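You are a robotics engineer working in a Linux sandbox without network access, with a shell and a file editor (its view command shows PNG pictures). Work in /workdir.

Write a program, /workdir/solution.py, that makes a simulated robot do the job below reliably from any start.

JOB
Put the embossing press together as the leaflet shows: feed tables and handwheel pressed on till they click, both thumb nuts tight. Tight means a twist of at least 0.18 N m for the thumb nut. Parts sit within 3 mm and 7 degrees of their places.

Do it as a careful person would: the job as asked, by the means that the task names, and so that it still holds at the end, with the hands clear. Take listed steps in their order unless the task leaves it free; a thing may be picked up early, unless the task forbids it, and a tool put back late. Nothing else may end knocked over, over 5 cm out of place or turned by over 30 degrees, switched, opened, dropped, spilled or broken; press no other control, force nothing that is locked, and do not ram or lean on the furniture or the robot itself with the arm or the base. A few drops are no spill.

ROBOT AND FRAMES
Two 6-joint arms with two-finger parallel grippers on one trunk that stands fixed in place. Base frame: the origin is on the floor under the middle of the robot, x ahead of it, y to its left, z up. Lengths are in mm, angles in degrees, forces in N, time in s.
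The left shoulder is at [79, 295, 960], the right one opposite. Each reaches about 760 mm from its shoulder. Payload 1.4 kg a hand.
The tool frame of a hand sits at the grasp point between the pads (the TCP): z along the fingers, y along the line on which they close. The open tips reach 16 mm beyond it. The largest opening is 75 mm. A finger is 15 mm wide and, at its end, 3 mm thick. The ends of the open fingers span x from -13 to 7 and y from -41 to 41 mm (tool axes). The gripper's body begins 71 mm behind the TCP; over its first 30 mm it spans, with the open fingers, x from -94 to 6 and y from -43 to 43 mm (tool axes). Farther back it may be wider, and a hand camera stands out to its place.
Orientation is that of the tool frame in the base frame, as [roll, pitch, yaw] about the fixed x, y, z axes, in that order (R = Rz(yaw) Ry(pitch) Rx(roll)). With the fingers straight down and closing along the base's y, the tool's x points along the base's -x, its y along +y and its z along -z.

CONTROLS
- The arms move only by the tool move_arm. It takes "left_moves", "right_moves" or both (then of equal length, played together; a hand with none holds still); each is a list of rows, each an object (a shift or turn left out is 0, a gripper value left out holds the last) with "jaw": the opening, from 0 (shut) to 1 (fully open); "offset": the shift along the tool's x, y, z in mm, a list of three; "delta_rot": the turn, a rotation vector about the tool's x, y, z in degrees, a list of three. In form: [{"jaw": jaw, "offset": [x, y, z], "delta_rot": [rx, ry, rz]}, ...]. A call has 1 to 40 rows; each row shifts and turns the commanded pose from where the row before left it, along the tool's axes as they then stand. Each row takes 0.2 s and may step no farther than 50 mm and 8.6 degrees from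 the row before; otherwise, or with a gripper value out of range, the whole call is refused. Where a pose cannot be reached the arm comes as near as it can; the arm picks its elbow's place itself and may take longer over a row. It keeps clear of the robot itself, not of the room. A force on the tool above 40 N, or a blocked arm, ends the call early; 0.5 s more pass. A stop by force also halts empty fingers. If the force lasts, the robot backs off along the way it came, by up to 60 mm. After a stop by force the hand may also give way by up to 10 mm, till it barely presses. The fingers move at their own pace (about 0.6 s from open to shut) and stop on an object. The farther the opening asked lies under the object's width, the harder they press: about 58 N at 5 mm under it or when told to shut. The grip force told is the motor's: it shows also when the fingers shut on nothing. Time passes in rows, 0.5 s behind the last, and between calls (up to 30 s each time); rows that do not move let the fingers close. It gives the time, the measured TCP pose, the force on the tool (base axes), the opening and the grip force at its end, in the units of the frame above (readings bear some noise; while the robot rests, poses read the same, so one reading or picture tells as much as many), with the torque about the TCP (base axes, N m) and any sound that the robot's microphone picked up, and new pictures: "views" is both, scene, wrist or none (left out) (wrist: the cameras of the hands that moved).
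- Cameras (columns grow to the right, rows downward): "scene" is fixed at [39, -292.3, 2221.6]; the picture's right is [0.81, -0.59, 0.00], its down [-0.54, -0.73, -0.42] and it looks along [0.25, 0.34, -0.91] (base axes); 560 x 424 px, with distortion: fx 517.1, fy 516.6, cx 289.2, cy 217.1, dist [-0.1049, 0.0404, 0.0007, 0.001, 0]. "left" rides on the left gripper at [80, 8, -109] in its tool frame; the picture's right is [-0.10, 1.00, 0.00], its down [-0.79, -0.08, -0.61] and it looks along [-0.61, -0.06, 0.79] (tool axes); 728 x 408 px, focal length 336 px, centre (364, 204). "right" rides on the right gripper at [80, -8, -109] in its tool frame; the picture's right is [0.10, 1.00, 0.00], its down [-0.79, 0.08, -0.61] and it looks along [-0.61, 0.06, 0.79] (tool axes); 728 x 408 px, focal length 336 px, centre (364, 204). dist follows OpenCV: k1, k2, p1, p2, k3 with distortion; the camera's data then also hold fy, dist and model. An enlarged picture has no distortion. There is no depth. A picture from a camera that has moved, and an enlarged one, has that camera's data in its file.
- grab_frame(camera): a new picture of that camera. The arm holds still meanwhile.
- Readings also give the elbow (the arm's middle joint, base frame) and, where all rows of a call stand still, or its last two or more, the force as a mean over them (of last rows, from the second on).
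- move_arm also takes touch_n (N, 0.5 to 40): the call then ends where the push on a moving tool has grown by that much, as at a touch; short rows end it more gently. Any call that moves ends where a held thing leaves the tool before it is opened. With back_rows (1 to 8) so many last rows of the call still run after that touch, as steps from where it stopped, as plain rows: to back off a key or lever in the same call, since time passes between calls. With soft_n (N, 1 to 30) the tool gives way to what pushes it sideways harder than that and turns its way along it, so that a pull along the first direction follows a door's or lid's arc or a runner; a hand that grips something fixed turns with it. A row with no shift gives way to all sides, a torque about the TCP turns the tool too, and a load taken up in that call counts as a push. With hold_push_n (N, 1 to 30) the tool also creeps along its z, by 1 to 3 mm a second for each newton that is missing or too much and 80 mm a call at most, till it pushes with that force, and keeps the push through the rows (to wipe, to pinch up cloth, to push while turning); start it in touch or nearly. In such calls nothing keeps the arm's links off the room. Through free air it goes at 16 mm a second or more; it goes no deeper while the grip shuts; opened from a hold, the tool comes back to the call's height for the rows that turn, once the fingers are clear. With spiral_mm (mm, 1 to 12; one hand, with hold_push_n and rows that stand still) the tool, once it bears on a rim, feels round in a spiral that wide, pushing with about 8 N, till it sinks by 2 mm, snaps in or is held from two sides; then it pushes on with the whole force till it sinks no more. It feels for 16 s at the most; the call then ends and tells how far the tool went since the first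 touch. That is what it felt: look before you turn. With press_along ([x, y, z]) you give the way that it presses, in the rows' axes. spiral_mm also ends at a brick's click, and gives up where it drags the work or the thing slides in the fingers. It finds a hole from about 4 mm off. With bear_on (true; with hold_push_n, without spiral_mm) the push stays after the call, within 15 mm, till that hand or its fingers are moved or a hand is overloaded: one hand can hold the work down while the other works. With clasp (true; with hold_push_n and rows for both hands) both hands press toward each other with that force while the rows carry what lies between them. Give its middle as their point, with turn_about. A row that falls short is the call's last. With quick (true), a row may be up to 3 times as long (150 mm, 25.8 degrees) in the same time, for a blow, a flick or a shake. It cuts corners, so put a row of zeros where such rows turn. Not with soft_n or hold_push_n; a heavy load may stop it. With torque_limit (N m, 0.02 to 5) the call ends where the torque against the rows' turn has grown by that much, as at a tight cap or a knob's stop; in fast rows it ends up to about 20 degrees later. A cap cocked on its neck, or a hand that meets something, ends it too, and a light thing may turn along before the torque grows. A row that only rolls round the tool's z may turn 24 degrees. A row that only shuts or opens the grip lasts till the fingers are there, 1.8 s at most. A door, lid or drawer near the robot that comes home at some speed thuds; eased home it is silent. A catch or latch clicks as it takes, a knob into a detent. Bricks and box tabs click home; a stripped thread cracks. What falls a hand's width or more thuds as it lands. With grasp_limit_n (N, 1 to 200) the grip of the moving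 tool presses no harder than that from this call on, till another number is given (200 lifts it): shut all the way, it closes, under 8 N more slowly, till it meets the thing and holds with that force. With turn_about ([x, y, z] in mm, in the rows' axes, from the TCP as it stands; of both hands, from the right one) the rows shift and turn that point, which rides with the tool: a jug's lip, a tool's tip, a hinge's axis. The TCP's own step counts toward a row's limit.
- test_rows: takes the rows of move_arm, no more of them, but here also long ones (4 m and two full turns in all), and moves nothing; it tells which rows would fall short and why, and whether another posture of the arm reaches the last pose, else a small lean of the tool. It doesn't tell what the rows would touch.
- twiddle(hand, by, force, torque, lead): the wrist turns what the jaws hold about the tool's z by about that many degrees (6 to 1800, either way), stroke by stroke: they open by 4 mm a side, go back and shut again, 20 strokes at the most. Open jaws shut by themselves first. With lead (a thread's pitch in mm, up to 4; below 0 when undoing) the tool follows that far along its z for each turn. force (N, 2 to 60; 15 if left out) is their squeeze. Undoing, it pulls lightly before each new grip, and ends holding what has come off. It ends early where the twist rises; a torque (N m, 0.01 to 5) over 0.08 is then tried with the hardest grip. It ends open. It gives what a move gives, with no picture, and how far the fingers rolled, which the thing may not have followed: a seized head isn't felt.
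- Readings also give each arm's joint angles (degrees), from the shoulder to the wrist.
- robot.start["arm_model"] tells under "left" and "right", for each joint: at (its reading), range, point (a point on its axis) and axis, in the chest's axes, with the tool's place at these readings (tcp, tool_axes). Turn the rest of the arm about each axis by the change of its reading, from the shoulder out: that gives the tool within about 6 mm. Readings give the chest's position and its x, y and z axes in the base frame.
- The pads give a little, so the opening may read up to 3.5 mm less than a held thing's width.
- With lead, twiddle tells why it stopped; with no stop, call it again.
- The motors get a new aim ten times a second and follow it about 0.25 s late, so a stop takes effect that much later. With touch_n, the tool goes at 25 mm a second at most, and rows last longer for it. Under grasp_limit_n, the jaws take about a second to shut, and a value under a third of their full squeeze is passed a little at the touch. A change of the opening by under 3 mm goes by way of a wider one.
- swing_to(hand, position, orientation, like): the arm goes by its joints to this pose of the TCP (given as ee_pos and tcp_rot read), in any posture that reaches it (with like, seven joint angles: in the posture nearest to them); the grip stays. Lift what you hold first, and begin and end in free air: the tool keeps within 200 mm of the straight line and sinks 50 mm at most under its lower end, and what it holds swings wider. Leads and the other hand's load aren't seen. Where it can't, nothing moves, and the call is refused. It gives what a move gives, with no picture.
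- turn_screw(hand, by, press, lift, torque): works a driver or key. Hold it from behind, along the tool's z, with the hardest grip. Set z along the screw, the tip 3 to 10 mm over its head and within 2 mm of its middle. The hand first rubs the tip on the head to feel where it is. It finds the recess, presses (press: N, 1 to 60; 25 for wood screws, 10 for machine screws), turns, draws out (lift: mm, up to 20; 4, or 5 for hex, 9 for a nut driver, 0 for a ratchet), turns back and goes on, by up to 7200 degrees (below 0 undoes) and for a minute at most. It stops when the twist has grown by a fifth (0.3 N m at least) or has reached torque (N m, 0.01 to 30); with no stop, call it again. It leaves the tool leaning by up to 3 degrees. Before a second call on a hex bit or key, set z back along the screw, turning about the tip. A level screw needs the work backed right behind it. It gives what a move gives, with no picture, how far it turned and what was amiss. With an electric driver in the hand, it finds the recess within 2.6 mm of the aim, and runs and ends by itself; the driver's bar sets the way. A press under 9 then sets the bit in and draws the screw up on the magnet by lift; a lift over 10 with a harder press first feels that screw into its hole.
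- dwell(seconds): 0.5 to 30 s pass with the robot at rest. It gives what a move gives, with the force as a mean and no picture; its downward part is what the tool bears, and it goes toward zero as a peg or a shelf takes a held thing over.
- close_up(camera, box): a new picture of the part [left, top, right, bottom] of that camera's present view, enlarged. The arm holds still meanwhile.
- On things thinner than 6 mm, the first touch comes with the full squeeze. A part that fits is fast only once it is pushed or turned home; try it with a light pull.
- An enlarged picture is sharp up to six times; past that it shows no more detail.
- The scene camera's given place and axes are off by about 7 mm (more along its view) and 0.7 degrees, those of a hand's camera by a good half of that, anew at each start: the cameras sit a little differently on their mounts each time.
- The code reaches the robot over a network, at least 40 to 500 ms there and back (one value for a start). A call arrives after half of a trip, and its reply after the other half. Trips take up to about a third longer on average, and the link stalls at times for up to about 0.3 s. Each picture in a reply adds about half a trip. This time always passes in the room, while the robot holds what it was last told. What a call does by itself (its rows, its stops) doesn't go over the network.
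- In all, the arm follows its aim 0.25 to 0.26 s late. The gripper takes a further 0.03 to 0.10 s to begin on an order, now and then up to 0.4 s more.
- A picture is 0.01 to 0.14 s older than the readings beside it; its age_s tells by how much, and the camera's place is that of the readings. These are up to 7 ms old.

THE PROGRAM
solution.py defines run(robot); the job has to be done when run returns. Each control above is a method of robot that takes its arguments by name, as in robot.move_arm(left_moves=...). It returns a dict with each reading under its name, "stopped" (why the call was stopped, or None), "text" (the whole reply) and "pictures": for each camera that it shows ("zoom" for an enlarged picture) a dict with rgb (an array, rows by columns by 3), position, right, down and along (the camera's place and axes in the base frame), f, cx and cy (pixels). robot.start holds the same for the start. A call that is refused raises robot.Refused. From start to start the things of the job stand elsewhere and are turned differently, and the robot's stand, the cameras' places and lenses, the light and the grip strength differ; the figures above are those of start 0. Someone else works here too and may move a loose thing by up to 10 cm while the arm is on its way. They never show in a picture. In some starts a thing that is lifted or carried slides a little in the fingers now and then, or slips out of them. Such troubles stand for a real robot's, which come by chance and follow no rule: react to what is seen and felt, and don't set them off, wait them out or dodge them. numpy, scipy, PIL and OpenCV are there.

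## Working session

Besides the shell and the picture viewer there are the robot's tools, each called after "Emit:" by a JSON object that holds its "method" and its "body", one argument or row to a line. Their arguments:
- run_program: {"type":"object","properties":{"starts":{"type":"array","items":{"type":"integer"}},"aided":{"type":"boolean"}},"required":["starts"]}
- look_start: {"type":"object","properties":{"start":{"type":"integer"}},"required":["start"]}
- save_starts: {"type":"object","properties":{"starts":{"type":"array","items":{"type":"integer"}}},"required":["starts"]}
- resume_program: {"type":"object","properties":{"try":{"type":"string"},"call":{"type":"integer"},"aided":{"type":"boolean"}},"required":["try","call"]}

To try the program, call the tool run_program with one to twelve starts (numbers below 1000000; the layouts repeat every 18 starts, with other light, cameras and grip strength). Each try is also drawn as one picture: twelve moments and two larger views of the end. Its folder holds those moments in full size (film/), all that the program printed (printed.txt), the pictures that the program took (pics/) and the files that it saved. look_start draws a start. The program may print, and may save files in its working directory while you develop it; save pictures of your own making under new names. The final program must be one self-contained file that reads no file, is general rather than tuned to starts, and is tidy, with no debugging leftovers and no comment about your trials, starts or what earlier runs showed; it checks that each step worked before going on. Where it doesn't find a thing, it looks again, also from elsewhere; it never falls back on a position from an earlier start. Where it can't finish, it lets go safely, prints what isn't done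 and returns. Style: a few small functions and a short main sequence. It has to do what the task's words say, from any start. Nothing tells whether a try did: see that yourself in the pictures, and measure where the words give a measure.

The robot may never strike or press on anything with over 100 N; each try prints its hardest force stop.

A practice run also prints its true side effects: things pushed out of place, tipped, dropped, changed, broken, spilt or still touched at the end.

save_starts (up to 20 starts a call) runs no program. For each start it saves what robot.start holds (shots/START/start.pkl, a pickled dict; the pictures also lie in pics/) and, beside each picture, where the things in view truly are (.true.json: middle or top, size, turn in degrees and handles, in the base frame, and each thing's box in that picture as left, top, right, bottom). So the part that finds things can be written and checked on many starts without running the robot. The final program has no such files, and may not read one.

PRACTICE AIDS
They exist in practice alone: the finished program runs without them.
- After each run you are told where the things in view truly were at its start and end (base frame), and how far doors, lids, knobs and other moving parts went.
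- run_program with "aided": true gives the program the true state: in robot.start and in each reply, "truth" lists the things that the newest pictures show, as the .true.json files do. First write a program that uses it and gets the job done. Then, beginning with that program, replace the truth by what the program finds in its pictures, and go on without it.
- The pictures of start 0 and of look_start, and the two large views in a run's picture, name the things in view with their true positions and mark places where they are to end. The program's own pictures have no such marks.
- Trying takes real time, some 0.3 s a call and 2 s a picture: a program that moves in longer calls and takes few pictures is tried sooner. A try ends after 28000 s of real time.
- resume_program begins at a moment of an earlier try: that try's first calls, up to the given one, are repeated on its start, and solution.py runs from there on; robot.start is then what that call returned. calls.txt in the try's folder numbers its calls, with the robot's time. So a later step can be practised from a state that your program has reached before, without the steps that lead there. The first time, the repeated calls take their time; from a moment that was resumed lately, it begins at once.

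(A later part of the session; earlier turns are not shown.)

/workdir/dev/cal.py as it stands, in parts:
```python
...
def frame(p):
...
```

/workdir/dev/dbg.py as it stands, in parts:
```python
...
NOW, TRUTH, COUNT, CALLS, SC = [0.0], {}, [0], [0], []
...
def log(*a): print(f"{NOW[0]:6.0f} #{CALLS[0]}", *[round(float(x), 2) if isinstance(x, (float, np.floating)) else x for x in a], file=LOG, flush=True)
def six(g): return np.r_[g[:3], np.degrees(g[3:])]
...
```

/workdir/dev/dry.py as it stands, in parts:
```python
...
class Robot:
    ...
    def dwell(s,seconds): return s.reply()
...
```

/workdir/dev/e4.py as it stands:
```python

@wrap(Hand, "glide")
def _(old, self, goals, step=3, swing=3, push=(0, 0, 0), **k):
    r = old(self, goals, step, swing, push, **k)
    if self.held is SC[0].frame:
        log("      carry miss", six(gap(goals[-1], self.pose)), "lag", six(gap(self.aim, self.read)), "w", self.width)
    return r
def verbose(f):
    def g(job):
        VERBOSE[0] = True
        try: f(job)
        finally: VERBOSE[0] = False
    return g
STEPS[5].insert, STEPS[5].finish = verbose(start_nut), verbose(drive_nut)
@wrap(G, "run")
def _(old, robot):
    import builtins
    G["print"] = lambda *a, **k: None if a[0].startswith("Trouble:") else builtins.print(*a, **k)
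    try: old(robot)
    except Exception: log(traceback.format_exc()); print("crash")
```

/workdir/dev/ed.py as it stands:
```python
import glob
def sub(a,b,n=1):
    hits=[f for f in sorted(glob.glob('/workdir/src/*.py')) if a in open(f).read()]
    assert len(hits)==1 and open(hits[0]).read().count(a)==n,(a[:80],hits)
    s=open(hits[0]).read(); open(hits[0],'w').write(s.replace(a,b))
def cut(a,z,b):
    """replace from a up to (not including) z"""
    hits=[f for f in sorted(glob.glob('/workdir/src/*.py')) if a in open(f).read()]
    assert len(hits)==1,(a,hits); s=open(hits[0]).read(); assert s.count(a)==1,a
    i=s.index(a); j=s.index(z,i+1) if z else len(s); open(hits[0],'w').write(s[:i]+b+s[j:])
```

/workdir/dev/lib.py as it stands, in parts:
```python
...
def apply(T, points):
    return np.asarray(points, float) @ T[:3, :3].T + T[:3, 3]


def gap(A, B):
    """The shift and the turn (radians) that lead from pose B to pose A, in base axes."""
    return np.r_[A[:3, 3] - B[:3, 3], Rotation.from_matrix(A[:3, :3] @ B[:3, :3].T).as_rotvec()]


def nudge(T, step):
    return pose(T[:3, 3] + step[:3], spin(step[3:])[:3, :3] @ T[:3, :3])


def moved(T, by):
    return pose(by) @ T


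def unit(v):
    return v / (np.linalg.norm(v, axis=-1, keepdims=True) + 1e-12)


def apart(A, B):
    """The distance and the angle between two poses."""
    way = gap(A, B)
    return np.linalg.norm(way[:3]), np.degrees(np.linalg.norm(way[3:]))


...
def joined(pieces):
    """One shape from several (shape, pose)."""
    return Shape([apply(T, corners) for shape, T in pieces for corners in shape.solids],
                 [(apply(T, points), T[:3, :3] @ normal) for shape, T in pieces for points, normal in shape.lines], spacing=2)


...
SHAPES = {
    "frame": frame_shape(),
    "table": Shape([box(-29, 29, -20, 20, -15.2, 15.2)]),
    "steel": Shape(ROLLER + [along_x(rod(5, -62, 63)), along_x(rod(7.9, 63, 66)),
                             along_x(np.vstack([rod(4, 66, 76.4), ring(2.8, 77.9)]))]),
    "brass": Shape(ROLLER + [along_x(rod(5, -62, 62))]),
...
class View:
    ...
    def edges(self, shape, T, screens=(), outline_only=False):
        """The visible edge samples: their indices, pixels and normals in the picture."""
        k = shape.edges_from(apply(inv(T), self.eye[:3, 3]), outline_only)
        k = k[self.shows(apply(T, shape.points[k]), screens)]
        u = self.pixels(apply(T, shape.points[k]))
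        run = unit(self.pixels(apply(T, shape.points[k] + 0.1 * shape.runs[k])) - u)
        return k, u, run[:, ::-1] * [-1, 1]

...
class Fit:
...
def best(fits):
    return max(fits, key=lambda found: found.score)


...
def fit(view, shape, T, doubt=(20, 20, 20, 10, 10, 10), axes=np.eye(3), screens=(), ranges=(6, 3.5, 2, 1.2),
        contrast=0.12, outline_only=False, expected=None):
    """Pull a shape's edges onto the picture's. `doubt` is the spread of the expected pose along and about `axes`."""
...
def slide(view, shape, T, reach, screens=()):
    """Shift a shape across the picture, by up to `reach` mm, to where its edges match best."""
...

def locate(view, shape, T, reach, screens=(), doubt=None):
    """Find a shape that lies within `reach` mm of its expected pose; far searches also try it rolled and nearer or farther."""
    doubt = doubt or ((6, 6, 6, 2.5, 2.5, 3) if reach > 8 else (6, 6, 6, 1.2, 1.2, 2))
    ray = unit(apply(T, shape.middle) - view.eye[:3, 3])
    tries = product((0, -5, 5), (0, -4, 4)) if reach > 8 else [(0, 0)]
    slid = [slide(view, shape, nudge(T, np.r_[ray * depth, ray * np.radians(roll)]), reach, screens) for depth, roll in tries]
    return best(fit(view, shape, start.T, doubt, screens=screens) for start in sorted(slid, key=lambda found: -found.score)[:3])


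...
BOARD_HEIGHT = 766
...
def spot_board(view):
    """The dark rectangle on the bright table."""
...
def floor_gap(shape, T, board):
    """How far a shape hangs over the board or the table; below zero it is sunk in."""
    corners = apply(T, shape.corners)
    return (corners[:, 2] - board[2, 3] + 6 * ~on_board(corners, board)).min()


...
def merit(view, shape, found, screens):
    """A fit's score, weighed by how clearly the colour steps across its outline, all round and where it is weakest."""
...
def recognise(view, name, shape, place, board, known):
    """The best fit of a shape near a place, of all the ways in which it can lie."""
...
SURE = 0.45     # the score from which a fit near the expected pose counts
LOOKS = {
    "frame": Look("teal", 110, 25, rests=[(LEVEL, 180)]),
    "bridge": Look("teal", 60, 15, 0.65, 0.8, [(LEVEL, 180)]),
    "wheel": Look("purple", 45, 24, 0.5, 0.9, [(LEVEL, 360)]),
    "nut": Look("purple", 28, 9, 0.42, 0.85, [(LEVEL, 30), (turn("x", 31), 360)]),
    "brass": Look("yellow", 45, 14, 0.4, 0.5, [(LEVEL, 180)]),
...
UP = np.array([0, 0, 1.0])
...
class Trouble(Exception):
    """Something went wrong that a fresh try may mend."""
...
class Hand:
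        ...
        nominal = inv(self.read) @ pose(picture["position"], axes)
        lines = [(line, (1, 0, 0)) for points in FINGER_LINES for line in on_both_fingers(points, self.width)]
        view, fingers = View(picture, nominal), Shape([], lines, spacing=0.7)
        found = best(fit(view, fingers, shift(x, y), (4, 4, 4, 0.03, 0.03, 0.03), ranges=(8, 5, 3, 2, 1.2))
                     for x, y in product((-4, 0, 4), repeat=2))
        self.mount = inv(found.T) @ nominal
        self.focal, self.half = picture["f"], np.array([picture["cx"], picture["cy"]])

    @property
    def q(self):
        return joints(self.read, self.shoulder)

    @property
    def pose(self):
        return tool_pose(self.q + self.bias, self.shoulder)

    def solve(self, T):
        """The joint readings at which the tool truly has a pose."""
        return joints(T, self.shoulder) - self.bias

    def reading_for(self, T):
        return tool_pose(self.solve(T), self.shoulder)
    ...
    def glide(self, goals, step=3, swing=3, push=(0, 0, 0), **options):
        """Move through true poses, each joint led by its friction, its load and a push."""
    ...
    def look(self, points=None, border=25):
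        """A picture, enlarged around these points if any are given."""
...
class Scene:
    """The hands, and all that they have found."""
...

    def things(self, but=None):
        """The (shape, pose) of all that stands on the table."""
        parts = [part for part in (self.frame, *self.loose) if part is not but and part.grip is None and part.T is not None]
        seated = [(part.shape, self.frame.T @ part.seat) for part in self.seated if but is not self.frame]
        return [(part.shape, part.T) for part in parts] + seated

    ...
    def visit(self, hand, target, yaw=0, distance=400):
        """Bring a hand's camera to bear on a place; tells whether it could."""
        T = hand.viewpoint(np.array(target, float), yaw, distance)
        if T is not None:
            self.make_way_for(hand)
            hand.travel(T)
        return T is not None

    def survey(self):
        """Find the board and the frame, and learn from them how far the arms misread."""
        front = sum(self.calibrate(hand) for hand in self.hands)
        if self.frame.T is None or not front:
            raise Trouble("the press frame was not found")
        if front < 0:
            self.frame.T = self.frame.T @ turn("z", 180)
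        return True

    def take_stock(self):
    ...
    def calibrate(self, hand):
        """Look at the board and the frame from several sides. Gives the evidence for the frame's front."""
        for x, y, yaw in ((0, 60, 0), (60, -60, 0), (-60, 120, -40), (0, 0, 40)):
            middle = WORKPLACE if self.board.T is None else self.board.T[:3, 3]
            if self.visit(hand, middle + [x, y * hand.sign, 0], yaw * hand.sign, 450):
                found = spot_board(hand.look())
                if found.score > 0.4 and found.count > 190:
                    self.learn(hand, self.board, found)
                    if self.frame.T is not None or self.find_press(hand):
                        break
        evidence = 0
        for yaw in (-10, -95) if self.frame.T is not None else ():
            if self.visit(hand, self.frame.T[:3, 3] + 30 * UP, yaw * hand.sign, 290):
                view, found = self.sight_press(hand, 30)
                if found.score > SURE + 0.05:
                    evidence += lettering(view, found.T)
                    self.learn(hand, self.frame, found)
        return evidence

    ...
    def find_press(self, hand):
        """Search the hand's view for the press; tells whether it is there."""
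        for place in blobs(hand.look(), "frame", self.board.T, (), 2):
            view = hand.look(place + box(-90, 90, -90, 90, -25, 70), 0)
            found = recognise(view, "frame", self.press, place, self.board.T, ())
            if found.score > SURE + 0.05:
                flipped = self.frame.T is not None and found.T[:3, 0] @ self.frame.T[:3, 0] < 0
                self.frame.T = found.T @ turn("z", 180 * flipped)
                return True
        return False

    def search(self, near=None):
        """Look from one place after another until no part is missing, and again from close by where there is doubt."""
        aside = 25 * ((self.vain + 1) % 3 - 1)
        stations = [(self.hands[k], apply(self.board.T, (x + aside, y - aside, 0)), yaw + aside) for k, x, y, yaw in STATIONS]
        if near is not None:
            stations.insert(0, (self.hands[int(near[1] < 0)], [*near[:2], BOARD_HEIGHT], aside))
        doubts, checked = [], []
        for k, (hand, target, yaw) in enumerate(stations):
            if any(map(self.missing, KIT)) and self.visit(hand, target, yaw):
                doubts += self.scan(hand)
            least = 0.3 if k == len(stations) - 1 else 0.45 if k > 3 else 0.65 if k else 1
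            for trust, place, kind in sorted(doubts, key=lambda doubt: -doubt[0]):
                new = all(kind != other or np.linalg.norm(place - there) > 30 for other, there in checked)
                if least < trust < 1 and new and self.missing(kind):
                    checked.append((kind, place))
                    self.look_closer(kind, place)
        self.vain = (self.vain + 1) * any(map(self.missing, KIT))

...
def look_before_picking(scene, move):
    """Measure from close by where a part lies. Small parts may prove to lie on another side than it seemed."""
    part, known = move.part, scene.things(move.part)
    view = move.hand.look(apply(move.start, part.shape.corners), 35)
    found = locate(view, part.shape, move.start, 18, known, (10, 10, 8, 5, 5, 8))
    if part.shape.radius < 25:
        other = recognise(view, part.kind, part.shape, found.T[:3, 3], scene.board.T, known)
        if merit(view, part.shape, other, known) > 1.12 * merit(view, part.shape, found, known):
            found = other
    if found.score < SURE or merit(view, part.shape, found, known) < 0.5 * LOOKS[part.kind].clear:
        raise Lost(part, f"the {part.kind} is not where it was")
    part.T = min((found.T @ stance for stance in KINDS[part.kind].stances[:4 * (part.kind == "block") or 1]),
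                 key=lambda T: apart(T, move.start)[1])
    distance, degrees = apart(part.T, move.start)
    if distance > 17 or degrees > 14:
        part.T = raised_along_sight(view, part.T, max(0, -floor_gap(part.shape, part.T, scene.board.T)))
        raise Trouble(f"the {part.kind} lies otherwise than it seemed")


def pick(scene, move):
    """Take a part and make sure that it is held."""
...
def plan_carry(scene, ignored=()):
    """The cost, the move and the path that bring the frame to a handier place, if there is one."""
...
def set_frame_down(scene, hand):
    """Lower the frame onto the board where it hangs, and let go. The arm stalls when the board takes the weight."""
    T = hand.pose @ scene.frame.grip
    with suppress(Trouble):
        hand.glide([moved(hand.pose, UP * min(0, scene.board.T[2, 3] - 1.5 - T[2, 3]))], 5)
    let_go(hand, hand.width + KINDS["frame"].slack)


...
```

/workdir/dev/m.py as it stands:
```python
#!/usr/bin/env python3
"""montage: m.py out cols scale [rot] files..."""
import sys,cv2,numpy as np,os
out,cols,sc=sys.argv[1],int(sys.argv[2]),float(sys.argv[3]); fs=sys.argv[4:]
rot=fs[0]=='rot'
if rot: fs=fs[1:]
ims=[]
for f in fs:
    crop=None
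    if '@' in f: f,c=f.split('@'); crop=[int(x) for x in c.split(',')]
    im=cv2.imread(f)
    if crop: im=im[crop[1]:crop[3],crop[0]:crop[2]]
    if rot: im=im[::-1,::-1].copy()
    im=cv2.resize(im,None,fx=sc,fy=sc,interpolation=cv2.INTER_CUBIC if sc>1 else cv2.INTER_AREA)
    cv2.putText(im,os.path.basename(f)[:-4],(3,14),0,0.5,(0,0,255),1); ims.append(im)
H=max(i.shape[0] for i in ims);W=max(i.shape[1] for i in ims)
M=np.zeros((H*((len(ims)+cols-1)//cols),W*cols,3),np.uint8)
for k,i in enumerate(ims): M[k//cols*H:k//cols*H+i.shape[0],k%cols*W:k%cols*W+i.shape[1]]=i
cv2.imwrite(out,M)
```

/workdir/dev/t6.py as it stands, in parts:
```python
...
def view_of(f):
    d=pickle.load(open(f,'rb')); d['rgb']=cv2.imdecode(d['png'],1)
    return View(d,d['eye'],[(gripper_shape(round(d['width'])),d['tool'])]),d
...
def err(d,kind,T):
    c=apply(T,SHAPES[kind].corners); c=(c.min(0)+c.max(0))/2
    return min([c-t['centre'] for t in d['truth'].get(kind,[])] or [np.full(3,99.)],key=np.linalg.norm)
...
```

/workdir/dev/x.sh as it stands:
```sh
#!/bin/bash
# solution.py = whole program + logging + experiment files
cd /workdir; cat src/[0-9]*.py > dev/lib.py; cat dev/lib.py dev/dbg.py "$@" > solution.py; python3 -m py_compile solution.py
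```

```bash
cd /workdir; grep -h "HANG\|carry miss\|PICK\|held\|!!\|plan_carry" runs/020_start{212,200,207}/log.txt | cut -c1-220; grep -v recog runs/020_start201/log.txt | cut -c1-200; tail -5 runs/020_start207/calls.txt | cut -c1-400
```

```text
    46 #30 plan_carry 0 [424.6 -45.3 766.9 165.1   3.3] 1.18 frame left cost 1.5 w11.9 tilt-20 skew0 from [424.6 -45.3 766.9 165.1   3.3] to [394.3 -10.5 765.6 -76.    0. ] STAGE 0.3s
    46 #30 PICK frame left cost 1.5 w11.9 tilt-20 skew0 from [424.6 -45.3 766.9 165.1   3.3] to [394.3 -10.5 765.6 -76.    0. ] STAGE
    63 #38    held width 12.1 grip [-0.1  0.  -1.9  0.   0.   0. ] q [-42.6  45.5  73.7  52.2  20.3  65. ]
    63 #39 HANG held hand [0. 0. 0. 0. 0. 0.] true [([437.0, -38.0, 813.0], 166.0, 2)] w 12.1
    65 #41 HANG loaded hand [ 2.3 -0.9  2.3 -0.3 -0.6  0.1] true [([437.0, -38.0, 813.0], 166.0, 2)] w 12.1
    66 #43 HANG 8 hand [ 2.7 -1.5  3.9 -0.5 -0.5  0.2] true [([437.0, -39.0, 813.0], 166.0, 3)] w 12.1
    67 #45 HANG 16 hand [-0.7  1.1  9.2  0.1  0.6  0. ] true [([432.0, -36.0, 817.0], 166.0, 5)] w 12.0
    68 #47 HANG 25 hand [-0.5  0.5 14.6  0.3  0.6  0. ] true [([433.0, -37.0, 822.0], 166.0, 5)] w 12.0
    69 #49 HANG 35 hand [-0.2  0.3 25.6  0.1  0.3 -0. ] true [([433.0, -38.0, 833.0], 166.0, 5)] w 12.0
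    70 #51 HANG 45 hand [-0.9  0.8 35.   0.2  0.4  0. ] true [([432.0, -37.0, 842.0], 166.0, 5)] w 12.0
    76 #53 HANG dwelt hand [-0.9  0.8 35.   0.2  0.4  0. ] true [([432.0, -38.0, 843.0], 166.0, 5)] w 12.0
    78 #55 HANG down 10 hand [ 0.4 -1.9 10.3 -0.3 -0.1  0.2] true [([433.0, -40.0, 819.0], 166.0, 4)] w 12.0
    84 #60 HANG down hand [ 1.7 -2.5 31.3 -0.7 -0.7  0.1] true [([436.0, -42.0, 813.0], 166.0, 2)] w 31.9
    34 #24 plan_carry 0 [ 594.2  -36.   767.6 -110.6    1.2] 5.8 frame right cost 3.4 w11.9 tilt-30 skew0 from [ 594.2  -36.   767.6 -110.6    1.2] to [471.3 -86.2 765.3 -73.9   0. ] STAGE 0.3s
    34 #24 PICK frame right cost 3.4 w11.9 tilt-30 skew0 from [ 594.2  -36.   767.6 -110.6    1.2] to [471.3 -86.2 765.3 -73.9   0. ] STAGE
    48 #32    held width 11.8 grip [ 0.2  0.  -1.   0.   0.   0. ] q [25.7 57.9 53.4 47.5 21.7 43.6]
    48 #33 HANG held hand [0. 0. 0. 0. 0. 0.] true [([590.0, -46.0, 814.0], -112.0, 0)] w 11.8
    50 #35 HANG loaded hand [ 2.5  0.1  3.4  0.3 -0.6 -0.3] true [([590.0, -46.0, 815.0], -112.0, 0)] w 11.8
    51 #36    !! stopped stopped in row 1 (right hand): the arm was blocked; the commanded pose is now the measured one
    40 #24 plan_carry 0 [ 538.5 -114.6  766.2 -177.6    1.5] 1.56 frame right cost 0.9 w11.9 tilt0 skew0 from [ 538.5 -114.6  766.2 -177.6    1.5] to [391.   -2.3 765.8 -75.4   0. ] STAGE 0.3s
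    40 #24 PICK frame right cost 0.9 w11.9 tilt0 skew0 from [ 538.5 -114.6  766.2 -177.6    1.5] to [391.   -2.3 765.8 -75.4   0. ] STAGE
    54 #31    held width 12.0 grip [ 1.4  0.  -0.7  0.   0.   0. ] q [ 17.4  47.9  70.7  64.8  -1.3 105.6]
    54 #32 HANG held hand [0. 0. 0. 0. 0. 0.] true [([530.0, -112.0, 813.0], -177.0, 2)] w 12.0
    56 #34 HANG loaded hand [ 1.2  1.6  2.2  0.4 -0.3 -0.1] true [([531.0, -112.0, 813.0], -177.0, 2)] w 12.0
    57 #36 HANG 8 hand [ 0.8  0.7  4.5  0.4 -0.2 -0.1] true [([530.0, -113.0, 814.0], -177.0, 3)] w 12.0
     7 #5 look left o001_wide [-37.6   4.9  86.5  79.1  -0.7 -37.5]
     7 #5 board 0.53 276 [495.8 -33.2 749.1  -0.3   1.7] true[495.0, -50.0, 765.0] y-90.0 t0 err[  0.8  16.7 -18.9]
     7 #5    learn left [-0.  -0.7 -0.7  0.2 -0.6  0.2] board [499.9 -37.5 765.3   0.6   0. ] frame False
     7 #6 look left o002_wide [-37.6   4.9  86.5  79.1  -0.7 -37.5]
    14 #11 look left o005_wide [-43.2  29.2  63.4  69.3  -0.8 -42.9]
    14 #11 board 0.51 214 [497.5 -41.6 769.4   0.8   0.8] true[495.0, -50.0, 765.0] y-90.0 t0 err[2.5 8.4 1.4]
    14 #11    learn left [-0.1 -0.1 -0.5 -0.9 -0.3  1.5] board [501.4 -48.6 765.6  -0.5   0. ] frame False
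    14 #12 look left o006_wide [-43.2  29.2  63.4  69.3  -0.8 -42.9]
    21 #17 look left o009_wide [-26.2   4.   88.1  79.5   0.7  12.2]
    21 #17 board 0.43 296 [ 253.2 -267.   688.6   -0.3    0.5] true[495.0, -50.0, 765.0] y-90.0 t0 err[-241.8 -217.   -79.4]
    21 #17    learn left [ 18.9   0.8  -0.1  -4.4  -5.  -17.3] board [617.3 158.5 766.2  37.7   0.1] frame False
    21 #18 look left o010_wide [-26.2   4.   88.1  79.5   0.7  12.2]
    26 #22 locate frame 30 0.18 1454 moved [-31.  -22.  -14.4   1.7   5.9  -6.7] true[573.0, -43.0, 813.0] y3.0 t2 err[108.8 281.3  -9.9] o012_l_frame 0.4s
    31 #25 locate frame 30 0.2 1485 moved [-25.5 -16.5   4.4  -3.    3.9  -2.9] true[573.0, -43.0, 813.0] y3.0 t2 err[114.1 287.3  11.7] o013_l_frame 0.4s
    43 #30 look right o014_wide [40.3 18.3 89.2 43.   2.2 39.4]
    43 #30 board 0.44 133 [484.  -58.8 768.   -1.2   2.7] true[495.0, -50.0, 765.0] y-90.0 t0 err[-11.1  -8.8  -0. ]
    48 #33 look right o015_wide [46.5 39.7 46.7 63.5  3.1 45.4]
    48 #33 board 0.47 99 [468.9 -52.9 768.2  -3.9   2.7] true[495.0, -50.0, 765.0] y-90.0 t0 err[-26.1  -3.1   0.2]
    51 #36 look right o016_wide [31.2 18.4 78.4 63.3 -0.6 -8.4]
    51 #36 board 0.48 172 [487.7 -52.2 756.   -2.    2.5] true[495.0, -50.0, 765.0] y-90.0 t0 err[ -7.4  -2.2 -12. ]
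    56 #39 look right o017_wide [48.  38.9 52.7 58.9  4.  86.5]
    56 #39 board 0.47 146 [488.2 -55.4 756.2  -1.7   1.7] true[495.0, -50.0, 765.0] y-90.0 t0 err[ -6.8  -5.4 -11.8]
33 55.9 s move_arm
34 56.0 s grab_frame
35 57.3 s move_arm
36 57.4 s grab_frame
37 58.5 s move_arm
```

```bash
cd /workdir; grep -h "recog" runs/020_start201/log.txt | cut -c1-220; for r in runs/019_* runs/020_* runs/018_*; do grep -h " board 0" $r/log.txt | sed "s|^|$(basename $r) |" | cut -c1-170; done | awk '{print}' | sed 's/true\[[^]]*\] y-90.0 t0//' | head -90; cd runs/020_start201; python3 ../../dev/m.py /tmp/a.png 2 1 o001_wide.jpg o003*.jpg o005_wide.jpg o007*.jpg o009_wide.jpg o011*.jpg
```

```text
     7 #7 recognise frame [564.7 -13.  791. ] -> 0.43 1272 [567.3 -29.3 769.9   5.9   0.2] true[573.0, -43.0, 813.0] y3.0 t2 err[-5.7 13.6  5.1] o003_r_frame 1.5s
     7 #8 recognise frame [ 564.7 -227.4  791. ] -> 0.23 1275 [ 542.  -192.4  768.7   91.     1. ] true[573.0, -43.0, 813.0] y3.0 t2 err[ -30.9 -149.4    3.7] o004_r_frame 1.5s
    14 #13 recognise frame [566.7 -38.8 791. ] -> 0.46 1494 [570.4 -42.3 771.4   1.8   0.3] true[573.0, -43.0, 813.0] y3.0 t2 err[-2.6  0.8  6.6] o007_r_frame 1.5s
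    14 #14 recognise frame [ 566.7 -248.5  791. ] -> 0.27 1425 [ 544.3 -238.5  766.7   87.5    3.4] true[573.0, -43.0, 813.0] y3.0 t2 err[ -28.4 -195.2    0.1] o008_r_frame 1.3s
    21 #19 recognise frame [712.4 254.  791. ] -> 0.67 1514 [712.2 260.5 772.6  40.7   1.1] true[573.0, -43.0, 813.0] y3.0 t2 err[139.1 303.5   7.5] o011_r_frame 1.3s
019_start200      7 #5 board 0.57 261 [555.2 -78.  786.6  -3.6   3.8]  err[ 10.4 -28.1  18.7]
019_start200     26 #18 board 0.61 292 [544.2 -50.  760.6   0.3   1. ]  err[-0.9  0.  -7.4]
019_start201      7 #5 board 0.53 276 [496.1 -33.1 748.9  -0.3   1.8]  err[  1.1  16.8 -19.1]
019_start201     29 #18 board 0.53 299 [488.8 -57.1 754.8  -1.7   2.8]  err[ -6.4  -7.1 -13.2]
019_start205      5 #5 board 0.58 280 [457.2  75.4 775.5  -1.8   3.3]  err[ 12.3 -24.7   7.5]
019_start205     29 #18 board 0.63 290 [446.2  99.2 761.9   1.1   0.9]  err[ 1.2 -0.8 -6.1]
019_start207      9 #5 board 0.6 290 [434.7 -96.4 754.5  -1.4   1.4]  err[-10.3   3.6 -13.5]
019_start207     31 #18 board 0.6 297 [439.  -98.  759.8  -1.1   1.9]  err[-6.1  2.  -8.2]
019_start208      9 #5 board 0.5 292 [433.9 132.8 755.5  -2.2   3. ]  err[-11.1  32.7 -12.5]
019_start208     30 #18 board 0.59 294 [434.3 107.4 758.2   2.4   2.5]  err[-10.8   7.4  -9.8]
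019_start209      8 #5 board 0.59 283 [457.2  56.1 766.7   1.9   1.4]  err[12.2  6.1 -1.3]
019_start209     34 #19 board 0.68 293 [438.   61.1 762.6   2.6   1.2]  err[-7.  11.1 -5.4]
019_start210      8 #5 board 0.53 179 [345.4 -23.8 773.1   0.6   3.4]  err[  0.4 -24.    5.1]
019_start210     10 #8 board 0.34 163 [352.4 -22.8 768.4   2.3   4.4]  err[  7.4 -23.1   0.4]
019_start210     14 #11 board 0.53 237 [352.9 -20.3 780.4   0.7   2.9]  err[  7.9 -20.4  12.4]
019_start210     37 #24 board 0.63 295 [355.  -16.8 760.1  -1.4   1.3]  err[ 10.  -16.9  -7.9]
019_start211      6 #5 board 0.54 294 [433.5 -11.1 759.6  -3.6   1.8]  err[-11.5 -11.1  -8.4]
019_start211     33 #19 board 0.68 284 [452.8 -14.1 761.4  -1.5   1.7]  err[  7.8 -14.2  -6.6]
019_start212      7 #5 board 0.59 173 [330.2 -57.6 766.2  -5.8   0.6]  err[-14.9  -7.7  -1.8]
019_start212     10 #8 board 0.6 159 [342.8 -52.1 765.7  -5.8   0.4]  err[-2.2 -2.1 -2.3]
019_start212     13 #11 board 0.51 243 [321.1 -57.9 764.2  -5.4   0.4]  err[-23.9  -7.9  -3.8]
019_start212     36 #24 board 0.47 289 [352.    1.5 786.3  -2.7   3.7]  err[ 7.1 51.4 18.3]
019_start213      8 #5 board 0.48 286 [ 446.  -108.   766.3   -0.7    2.1]  err[ 1.  -8.1 -1.7]
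019_start213     18 #11 board 0.44 186 [448.3 -99.2 767.8  -0.2   0.2]  err[ 3.3  0.8 -0.2]
019_start213     23 #14 board 0.44 268 [446.5 -99.5 763.7  -0.6   1.2]  err[ 1.5  0.5 -4.3]
019_start213     50 #27 board 0.54 291 [434.  -76.9 769.    0.5   3.4]  err[-11.   22.9   1.1]
019_start214      8 #5 board 0.61 254 [555.9  53.1 770.9   1.6   1. ]  err[11.   3.1  2.9]
019_start214     31 #18 board 0.63 298 [536.9  34.3 739.8   4.1   4.7]  err[ -8.2 -16.  -28.2]
019_start215      8 #5 board 0.54 273 [410.9 -56.3 771.7   4.7   2.4]  err[16.  -6.4  3.7]
019_start215     29 #18 board 0.62 292 [386.6 -32.2 766.2   3.8   1.3]  err[-8.5 17.9 -1.8]
020_start200      7 #5 board 0.57 260 [554.8 -78.8 786.3  -3.7   3.8]  err[ 10.  -28.8  18.3]
020_start200     26 #18 board 0.6 293 [544.8 -50.7 760.5   0.2   1. ]  err[-0.2 -0.8 -7.5]
020_start201      7 #5 board 0.53 276 [495.8 -33.2 749.1  -0.3   1.7]  err[  0.8  16.7 -18.9]
020_start201     14 #11 board 0.51 214 [497.5 -41.6 769.4   0.8   0.8]  err[2.5 8.4 1.4]
020_start201     21 #17 board 0.43 296 [ 253.2 -267.   688.6   -0.3    0.5]  err[-241.8 -217.   -79.4]
020_start201     43 #30 board 0.44 133 [484.  -58.8 768.   -1.2   2.7]  err[-11.1  -8.8  -0. ]
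020_start201     48 #33 board 0.47 99 [468.9 -52.9 768.2  -3.9   2.7]  err[-26.1  -3.1   0.2]
020_start201     51 #36 board 0.48 172 [487.7 -52.2 756.   -2.    2.5]  err[ -7.4  -2.2 -12. ]
020_start201     56 #39 board 0.47 146 [488.2 -55.4 756.2  -1.7   1.7]  err[ -6.8  -5.4 -11.8]
020_start207      9 #5 board 0.6 292 [434.9 -96.1 754.2  -1.5   1.3]  err[-10.2   3.9 -13.8]
020_start207     31 #18 board 0.61 297 [438.9 -97.9 759.8  -1.    2. ]  err[-6.3  2.1 -8.2]
020_start212      7 #5 board 0.59 174 [330.1 -57.9 766.1  -5.8   0.6]  err[-14.9  -8.   -1.9]
020_start212     10 #8 board 0.6 161 [342.1 -52.8 765.9  -5.8   0.4]  err[-2.8 -2.8 -2.1]
020_start212     13 #11 board 0.51 242 [321.4 -57.9 764.4  -5.4   0.5]  err[-23.6  -7.8  -3.6]
020_start212     36 #24 board 0.52 289 [348.8 -10.3 791.   -2.4   2.5]  err[ 3.9 39.7 23. ]
018_start0      5 #5 board 0.57 279 [459.8 100.8 773.8   3.6   3.1]  err[14.9  0.7  5.8]
018_start0     26 #18 board 0.59 274 [447.  139.9 801.7   2.1   5.1]  err[ 2.2 39.9 33.7]
018_start1      8 #5 board 0.54 290 [397.9  33.5 769.   -5.2   1.9]  err[  3.  -16.5   1. ]
018_start1     31 #18 board 0.64 273 [404.9  94.5 794.9   2.4   6.3]  err[10.2 44.7 26.9]
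018_start4     10 #5 board 0.61 304 [407.7 -51.7 768.1   0.5   2. ]  err[12.8 -1.7  0.1]
018_start4     33 #19 board 0.61 284 [400.4 -44.1 767.8  -2.1   1.7]  err[ 5.4  6.  -0.2]
018_start5      6 #5 board 0.61 262 [402.1  42.8 769.3   2.    2. ]  err[ 7.2 -7.3  1.3]
018_start5     30 #19 board 0.51 285 [391.9  26.5 748.7   2.9   4.5]  err[ -3.2 -23.7 -19.3]
018_start6      8 #5 board 0.57 268 [393.5  48.7 762.3  -1.    1.2]  err[-1.5 -1.3 -5.7]
018_start6     30 #19 board 0.62 295 [388.6  44.  757.4   1.    2.2]  err[ -6.6  -6.  -10.6]
018_start8      9 #5 board 0.57 291 [411.9  24.1 776.8  -4.2   3.9]  err[ 17.1 -26.    8.8]
018_start8     35 #19 board 0.45 269 [400.5  82.9 794.   -1.9   3.2]  err[ 5.7 32.8 26. ]
```

View /tmp/a.png

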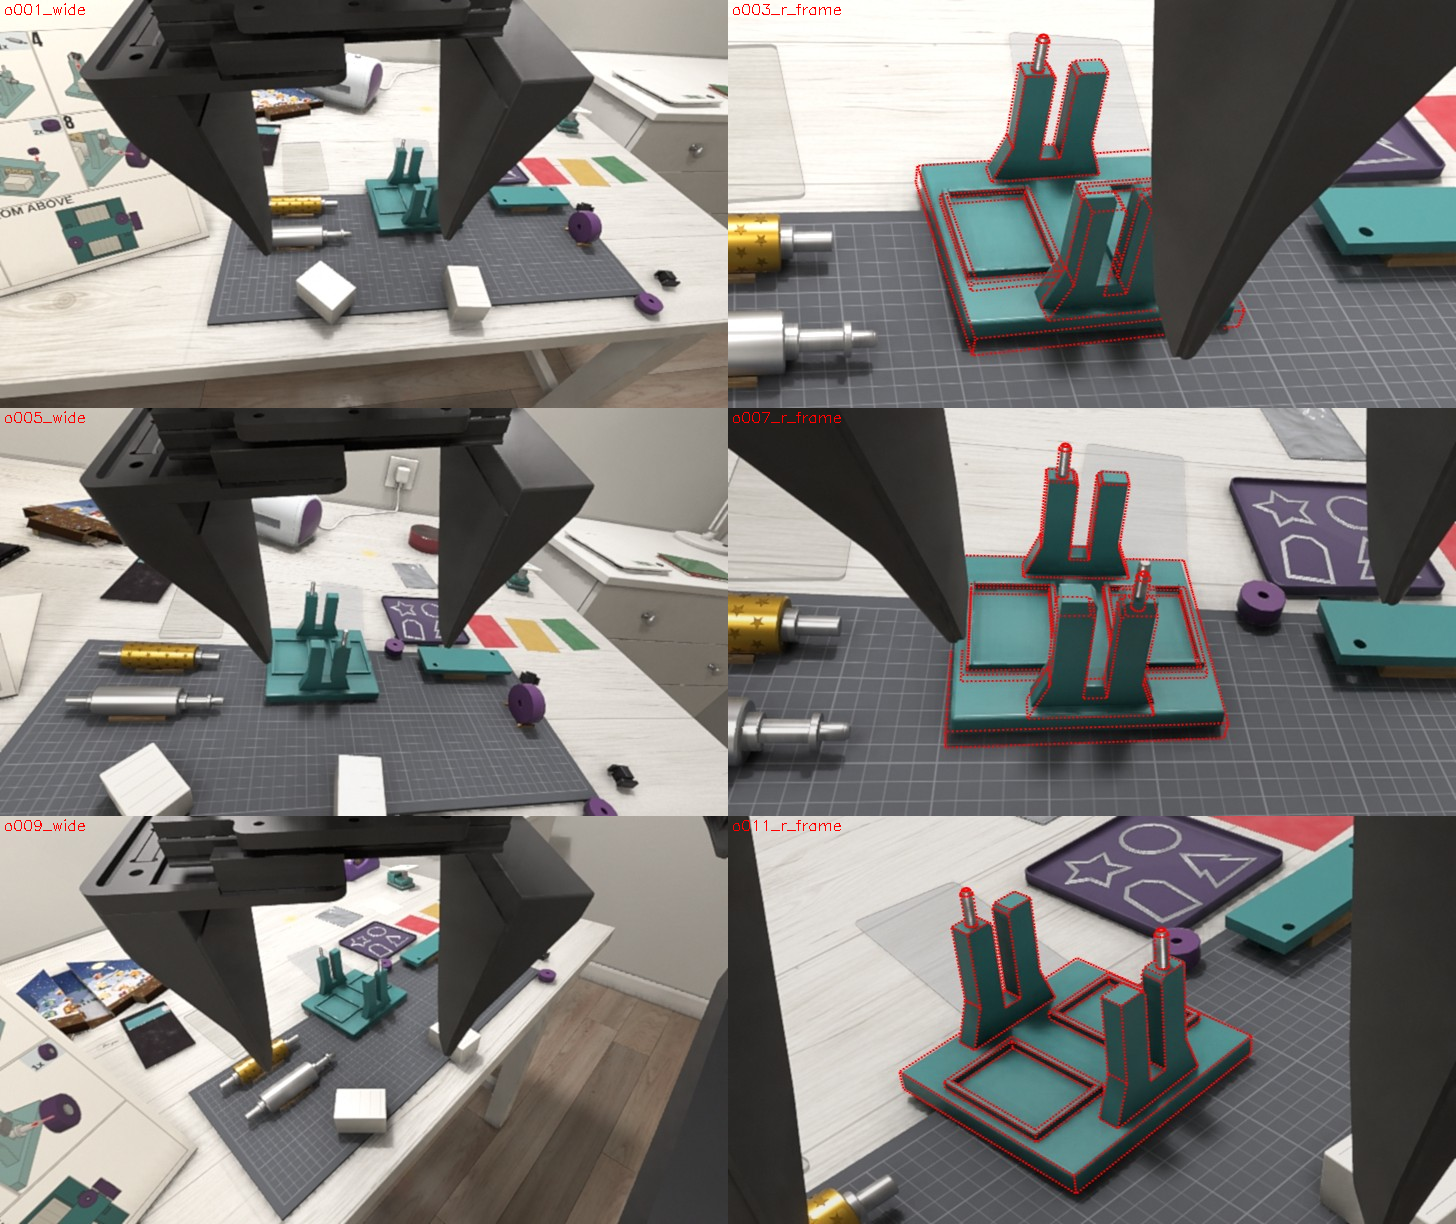

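```bash
cd /workdir/dev; cat t6.py; cat smoke.py; sed -n 1,200p dry.py
```

```text
"""offline: saved views"""
import sys,pickle,glob,time,re; sys.path.insert(0,'/workdir/dev')
from lib import *
np.set_printoptions(precision=2,suppress=True,linewidth=190)
def view_of(f):
    d=pickle.load(open(f,'rb')); d['rgb']=cv2.imdecode(d['png'],1)
    return View(d,d['eye'],[(gripper_shape(round(d['width'])),d['tool'])]),d
def known(d):
    K=[(SHAPES['frame'],d['frame'])] if d['frame'] is not None else []
    return K+[(SHAPES[k],T) for k,T,g in d['loose'] if g is None]+[(SHAPES[k],d['frame']@s) for k,s in d['seated']]
def err(d,kind,T):
    c=apply(T,SHAPES[kind].corners); c=(c.min(0)+c.max(0))/2
    return min([c-t['centre'] for t in d['truth'].get(kind,[])] or [np.full(3,99.)],key=np.linalg.norm)
def dots(v,items,tag=''):
    im=v.rgb[:,:,::-1].copy()
    for i,(shape,T) in enumerate(items):
        for u in v.edges(shape,T)[1]: cv2.circle(im,(int(u[0]*8),int(u[1]*8)),5,[(0,0,255),(0,255,0),(0,255,255)][i%3],-1,cv2.LINE_AA,3)
    im=im[::-1,::-1].copy(); cv2.putText(im,tag,(3,22),0,0.8,(0,0,255),2); return im
def sheet(ims,cols,sc,out='/workdir/dev/a.png'):
    ims=[cv2.resize(i,(int(728*sc),int(408*sc)),interpolation=cv2.INTER_AREA) for i in ims]; ims+=[ims[0]*0]*(-len(ims)%cols)
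    cv2.imwrite(out,np.vstack([np.hstack(ims[i:i+cols]) for i in range(0,len(ims),cols)]))
"""offline smoke test: a fake robot that replays the start pictures"""
import pickle,runpy,os,sys
os.makedirs('/tmp/smoke_start0',exist_ok=True); os.chdir('/tmp/smoke_start0')
class Done(BaseException): pass
class R:
    class Refused(Exception): pass
    start=pickle.load(open('/workdir/shots/0/start.pkl','rb')); n=0
    def __getattr__(s,name):
        def f(**k):
            s.n+=1
            if s.n>14: raise Done
            r=dict(s.start); r['stopped']=None; r['pictures']=dict(r['pictures'],zoom=r['pictures'][k.get('camera','left')]); return r
        return f
try: runpy.run_path('/workdir/solution.py')['run'](R())
except Done: print('smoke ok')
"""offline: whole control flow on an ideal robot with stubbed vision and random troubles"""
import sys,traceback,numpy as np,lib
from lib import *
from t2 import layout
from t1 import load
s,chance=int(sys.argv[1]),float(sys.argv[2]); rng=np.random.default_rng(int(sys.argv[3]) if sys.argv[3:] else 0)
r,_=load(s); H,B,F,P=layout(s,np.random.default_rng(s)); SC=[]; want=[0]; ALL=list(P)
class Robot:
    class Refused(Exception): pass
    start=r.start; T={h.side:h.read for h in H}; w={'left':75,'right':75}; n=0; tq=0; slow=0
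    def reply(s,text='',stopped=None):
        s.n+=1; d=dict(text=text,stopped=stopped)
        for k,T in s.T.items(): d.update({k+'_ee_pos':T[:3,3],k+'_tcp_rot':Rotation.from_matrix(T[:3,:3]).as_euler('xyz',True),k+'_torque':[0,0,s.tq],k+'_grip_width':s.w[k],k+'_grasp_force':20*(s.w[k]==want[0])})
        return d
    def move_arm(s,**k):
        side='left' if 'left_moves' in k else 'right'; rows=k[side+'_moves']; assert 1<=len(rows)<=40; text=''; st=[f.name for f in traceback.extract_stack()]
        for row in rows:
            assert np.linalg.norm(row['offset'])<=50 and np.linalg.norm(row['delta_rot'])<=8.6
            s.T[side]=s.T[side]@pose(row['offset'],spin(np.radians(row['delta_rot']))[:3,:3])
            if 'jaw' in row: s.w[side]=row['jaw']*75 or want[0]
        h=[h for h in SC[0].hands if h.side==side][0]
        if 'press' in st: text='heard: a snap'
        if h.held and h.held.kind!='frame' and rng.random()<chance: s.w[side]=0; print('  (slip)',st[-4:-1])
        s.slow=s.slow+1 if 'tighten' in st else 0; s.tq=0.05*s.slow
        return s.reply(text,'force' if rng.random()<chance/2 else None)
    def swing_to(s,hand,position,orientation): s.T[hand]=pose(position,Rotation.from_euler('xyz',orientation,True).as_matrix()); return s.reply()
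    def dwell(s,seconds): return s.reply()
class V:
    pass
Hand.look=lambda self,*a:V(); Hand.give=lambda *a:np.zeros(6); lib.FRICTION=FRICTION*0
lib.locate=lambda v,shape,T,*a:Fit(T,.8*(rng.random()>chance),None,999); lib.merit=lambda *a:1; lib.recognise=lambda *a:Fit(np.eye(4))
lib.fit=lambda v,shape,T,*a,**k:Fit(moved(T,-UP*.5*(shape is SHAPES['nut'] and not k.get('expected') is not None and SC[0].job.level>.4)),.8,None,999)
def survey(self): self.board.T,self.frame.T,self.loose=B,F,list(P); self.rests=[(SHAPES['rest'],B@shift(75,-195))]; return True
def search(self,near=None):
    for p in ALL:
        if p not in self.loose+self.seated: p.T=HOME[p]; self.loose.append(p)
HOME={p:p.T for p in P}; Scene.survey,Scene.search=survey,search; Scene.find_press=lambda *a:True
oi=Scene.__init__; Scene.__init__=lambda self,r:(SC.append(self),oi(self,r))[1]
op=lib.pick
def pick(scene,m): want[0]=m.grasp.width; print(m.part.kind[:3]+'>'*(m.seat is None),end=' ',flush=True); return op(scene,m)
lib.pick=pick
oh=Fitting.holds; Fitting.holds=lambda self:(oh(self),self.part.kind=='nut' and rng.random()<.7)[1]
def watch(f):
    def g(*a):
        try: return f(*a)
        except Trouble: raise
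        except Exception: traceback.print_exc(); raise
    return g
for n in ('install','recover','position_frame','free_hand'): setattr(lib,n,watch(getattr(lib,n)))
R=Robot(); lib.run(R); print(R.n,[h.parked for h in SC[0].hands])
```

```bash
cd /workdir; cat src/[0-9]*.py > dev/lib.py; cd dev; cat > t7.py <<'E'
from t6 import *
def polish(view, shape, found, screens=()):
    ray, right = unit(found.T[:3, 3] - view.eye[:3, 3]), view.eye[:3, 0]
    return best([found]+[fit(view, shape, slide(view, shape, nudge(found.T, np.r_[ray * d, right * np.radians(t)]), 10, screens).T, (12,12,12,5,5,5), screens=screens) for d, t in product((0, -12, 12), (0, -4, 4))])
for f in sorted(glob.glob('../runs/0[12][089]_*/o0[01]*_r_frame.pkl')):
    v,d=view_of(f)
    if not d['truth'].get('frame'): continue
    T=d['items'][0]; e=err(d,'frame',T)
    t=time.time(); a=locate(v,SHAPES['frame'],T,12); t1=time.time(); b=polish(v,SHAPES['frame'],Fit(T,d['score']))
    print(f[8:-12],round(d['score'],2),e.round(),'locate',round(a.score,2),'polish',round(b.score,2),round(t1-t,1),round(time.time()-t1,1))
E
python3 t7.py
```

```text
018_start0/o003 0.67 [-6. 10.  2.] locate 0.67 polish 0.67 0.3 0.5
018_start1/o003 0.73 [-10. -23.   0.] locate 0.73 polish 0.73 0.3 0.5
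018_start4/o003 0.2 [ -10. -208.    8.] locate 0.22 polish 0.22 0.3 0.5
018_start4/o004 0.77 [-1. -1.  1.] locate 0.77 polish 0.78 0.3 0.5
018_start5/o003 0.18 [  37. -153.  -34.] locate 0.2 polish 0.2 0.3 0.5
018_start5/o004 0.73 [-0.  5.  1.] locate 0.73 polish 0.73 0.3 0.5
018_start6/o003 0.24 [ -23. -129.  -31.] locate 0.23 polish 0.25 0.3 0.5
018_start6/o004 0.75 [-0.  3.  1.] locate 0.75 polish 0.75 0.3 0.5
018_start8/o003 0.19 [ -75. -285.  -22.] locate 0.2 polish 0.2 0.3 0.5
018_start8/o004 0.76 [-12. -22.   1.] locate 0.76 polish 0.76 0.3 0.5
019_start200/o003 0.58 [-34. -19.  13.] locate 0.6 polish 0.75 0.3 0.4
019_start201/o003 0.71 [ 3. 12. -2.] locate 0.71 polish 0.71 0.3 0.5
019_start205/o003 0.56 [-23. -12.  13.] locate 0.56 polish 0.75 0.3 0.5
019_start207/o003 0.55 [-4.  5.  4.] locate 0.74 polish 0.74 0.3 0.4
019_start208/o003 0.73 [-4. 39. -9.] locate 0.73 polish 0.73 0.3 0.5
019_start209/o003 0.16 [  21. -312.  -30.] locate 0.16 polish 0.17 0.3 0.5
019_start209/o004 0.69 [ 3. -2.  2.] locate 0.69 polish 0.69 0.3 0.5
019_start210/o005 0.51 [-6. 10. 13.] locate 0.7 polish 0.7 0.3 0.5
019_start211/o003 0.21 [ -37. -197.    1.] locate 0.21 polish 0.22 0.3 0.5
019_start211/o004 0.64 [  2. -12.   2.] locate 0.64 polish 0.64 0.3 0.5
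019_start212/o005 0.77 [-22. -20.   1.] locate 0.77 polish 0.77 0.3 0.5
019_start213/o003 0.36 [-12.  16.  25.] locate 0.53 polish 0.65 0.3 0.4
019_start213/o004 0.23 [ -42. -155.    5.] locate 0.22 polish 0.23 0.3 0.5
019_start213/o008 0.65 [4. 4. 1.] locate 0.65 polish 0.65 0.3 0.5
019_start214/o003 0.7 [4. 3. 2.] locate 0.71 polish 0.71 0.3 0.5
019_start215/o003 0.67 [11. 12.  2.] locate 0.67 polish 0.67 0.3 0.5
020_start200/o003 0.58 [-34. -20.  13.] locate 0.6 polish 0.75 0.3 0.4
020_start201/o003 0.43 [-6. 14.  5.] locate 0.44 polish 0.71 0.3 0.5
020_start201/o004 0.23 [ -31. -149.    4.] locate 0.25 polish 0.25 0.3 0.5
020_start201/o007 0.46 [-3.  1.  7.] locate 0.71 polish 0.71 0.3 0.5
020_start201/o008 0.27 [ -28. -195.    0.] locate 0.26 polish 0.27 0.3 0.5
020_start201/o011 0.67 [139. 303.   7.] locate 0.67 polish 0.67 0.3 0.5
020_start207/o003 0.51 [-6.  8.  8.] locate 0.73 polish 0.73 0.3 0.5
020_start212/o005 0.76 [-22. -21.   1.] locate 0.77 polish 0.77 0.3 0.5
```

```bash
cd /workdir/dev; cat > t8.py <<'E'
from t6 import *
def polish(view, shape, found, screens=(), doubt=(12,12,12,5,5,5)):
    ray, right = unit(found.T[:3, 3] - view.eye[:3, 3]), view.eye[:3, 0]
    return best([found]+[fit(view, shape, slide(view, shape, nudge(found.T, np.r_[ray * d, right * np.radians(t)]), 10, screens).T, doubt, screens=screens) for d, t in product((0, -12, 12), (0, -4, 4))])
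n=0
for f in sorted(glob.glob('../runs/019_*/o*_l_frame.pkl'))[int(sys.argv[1])::2]:
    v,d=view_of(f)
    if d['reach']<=8 or not d['truth'].get('frame') or '212' in f and int(f.split('/o')[1][:3])>80: continue
    if any(k=='nut' for k,_ in d['seated']) or len(d['seated'])>6 and d['reach']!=25: continue
    press=joined([(SHAPES['frame'],np.eye(4))]+[(SHAPES[k],s) for k,s in d['seated']])
    held=[(SHAPES[k],T) for (k,_,g),T in zip([l for l in d['loose'] if l[2] is not None],d['items'][1:])]
    T=d['items'][0]; a=fit(v,press,T,(6,6,6,2.5,2.5,3),screens=held,ranges=(2,1.2)); b=polish(v,press,a,held); n+=1
    if b.score>a.score+0.03 or a.score<0.55: print(f[8:-12],d['reach'],len(d['seated']),round(a.score,2),a.count,'polish',round(b.score,2),np.round(apart(a.T,b.T),1),flush=True)
print(n)
E
(python3 t8.py 0 > /tmp/o0 & python3 t8.py 1 > /tmp/o1; wait); cat /tmp/o0 /tmp/o1 | sort
```

```text
019_start205/o004 30 0 0.6 1478 polish 0.7 [2.3 0.6]
202
204
```

```bash
cd /workdir; python3 - <<'E'
import sys; sys.path.insert(0,'dev')
from ed import *
sub('''def locate(view, shape, T, reach, screens=(), doubt=None):''','''def refit(view, shape, T):
    """Fit a shape again from nearer, farther and tipped, lest it has caught on the wrong edges."""
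    ray, right = unit(T[:3, 3] - view.eye[:3, 3]), view.eye[:3, 0]
    starts = [nudge(T, np.r_[ray * depth, right * np.radians(tip)]) for depth, tip in product((0, -12, 12), (0, -4, 4))]
    return best(fit(view, shape, slide(view, shape, start, 10).T, (12, 12, 12, 5, 5, 5)) for start in starts)


def locate(view, shape, T, reach, screens=(), doubt=None):''')
sub('''            found = recognise(view, "frame", self.press, place, self.board.T, ())
''','''            found = refit(view, self.press, recognise(view, "frame", self.press, place, self.board.T, ()).T)
''')
sub('''        front = sum(self.calibrate(hand) for hand in self.hands)
        if self.frame.T is None or not front:
            raise Trouble("the press frame was not found")
''','''        front = sum(self.calibrate(hand) for hand in self.hands)
        if not front:
            self.board.T, self.frame.T, self.sightings, self.vain = None, None, [], self.vain + 1
            for hand in self.hands:
                hand.bias = np.zeros(6)
            raise Trouble("the press frame was not found")
''')
sub('''            if self.visit(hand, middle + [x, y * hand.sign, 0], yaw * hand.sign, 450):
                found = spot_board(hand.look())
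                if found.score > 0.4 and found.count > 190:
''','''            if self.visit(hand, middle + [x + self.aside, y * hand.sign, 0], yaw * hand.sign + self.aside, 450):
                found = spot_board(hand.look())
                near = self.board.T is None or apart(found.T, self.board.T)[0] < 90
                if found.score > 0.4 and found.count > 190 and near and abs(found.T[2, 3] - BOARD_HEIGHT) < 50:
''')
sub('''        aside = 25 * ((self.vain + 1) % 3 - 1)
        stations''','''        aside = self.aside
        stations''')
sub('''    def things(self, but=None):''','''    @property
    def aside(self):
        """A search that failed is repeated from places that differ by so many mm and degrees."""
        return 25 * ((self.vain + 1) % 3 - 1)

    def things(self, but=None):''')
sub('''        for yaw in (-10, -95) if self.frame.T is not None else ():
            if self.visit(hand, self.frame.T[:3, 3] + 30 * UP, yaw * hand.sign, 290):''','''        for yaw in (-10, -95) if self.frame.T is not None else ():
            if self.visit(hand, self.frame.T[:3, 3] + 30 * UP, yaw * hand.sign + self.aside, 290):''')
sub('''    part, known = move.part, scene.things(move.part)
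    view = move.hand.look(apply(move.start, part.shape.corners), 35)
    found = locate(view, part.shape, move.start, 18, known, (10, 10, 8, 5, 5, 8))
    if part.shape.radius < 25:
        other = recognise(view, part.kind, part.shape, found.T[:3, 3], scene.board.T, known)
        if merit(view, part.shape, other, known) > 1.12 * merit(view, part.shape, found, known):
            found = other
    if found.score < SURE or merit(view, part.shape, found, known) < 0.5 * LOOKS[part.kind].clear:
''','''    part, known = move.part, scene.things(move.part)
    shape = scene.press if part is scene.frame else part.shape
    view = move.hand.look(apply(move.start, shape.corners), 35)
    found = locate(view, shape, move.start, 18, known, (10, 10, 8, 5, 5, 8))
    if shape.radius < 25:
        other = recognise(view, part.kind, shape, found.T[:3, 3], scene.board.T, known)
        if merit(view, shape, other, known) > 1.12 * merit(view, shape, found, known):
            found = other
    if found.score < SURE or merit(view, shape, found, known) < 0.5 * LOOKS[part.kind].clear:
''')
sub('''max(0, -floor_gap(part.shape, part.T, scene.board.T)))
        raise Trouble(f"the {part.kind} lies otherwise''','''max(0, -floor_gap(shape, part.T, scene.board.T)))
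        raise Trouble(f"the {part.kind} lies otherwise''')
E
cat > dev/e5.py <<'E'

def run(robot):
    scene = Scene(robot)
    scene.survey()
    cost, move, path = plan_carry(scene)
    hand = move.hand
    pick(scene, move)
    T0 = hand.pose
    def tell(tag):
        v = hand.look()
        log("HANG", tag, "hand", six(gap(hand.pose, T0)), "true", [(t["centre"], t["yaw"], t["tilt"]) for t in TRUTH["frame"]], "w", hand.width, hand.squeeze)
    tell("held")
    try:
        hand.glide([T0, T0, moved(T0, UP * 32)], 12, 7)
    except Trouble as e: log("HANG", e)
    tell(32)
    hand.robot.dwell(seconds=5); tell("dwelt")
    set_frame_down(scene, hand); tell("down")
E
bash dev/x.sh dev/e4.py dev/e5.py; cd runs/020_start207; ls film; tail -3 log.txt; ls *.jpg | tail -3
```

```text
00_0s.png
01_8s.png
02_14s.png
03_20s.png
04_25s.png
05_31s.png
06_31s.png
07_39s.png
08_46s.png
09_53s.png
10_58s.png
11_59s.png
    56 #34 HANG loaded hand [ 1.2  1.6  2.2  0.4 -0.3 -0.1] true [([531.0, -112.0, 813.0], -177.0, 2)] w 12.0
    57 #36 look right o012_wide [ 17.3  47.6  70.4  65.2  -1.6 105.6]
    57 #36 HANG 8 hand [ 0.8  0.7  4.5  0.4 -0.2 -0.1] true [([530.0, -113.0, 814.0], -177.0, 3)] w 12.0
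o010_wide.jpg
o011_wide.jpg
o012_wide.jpg
```

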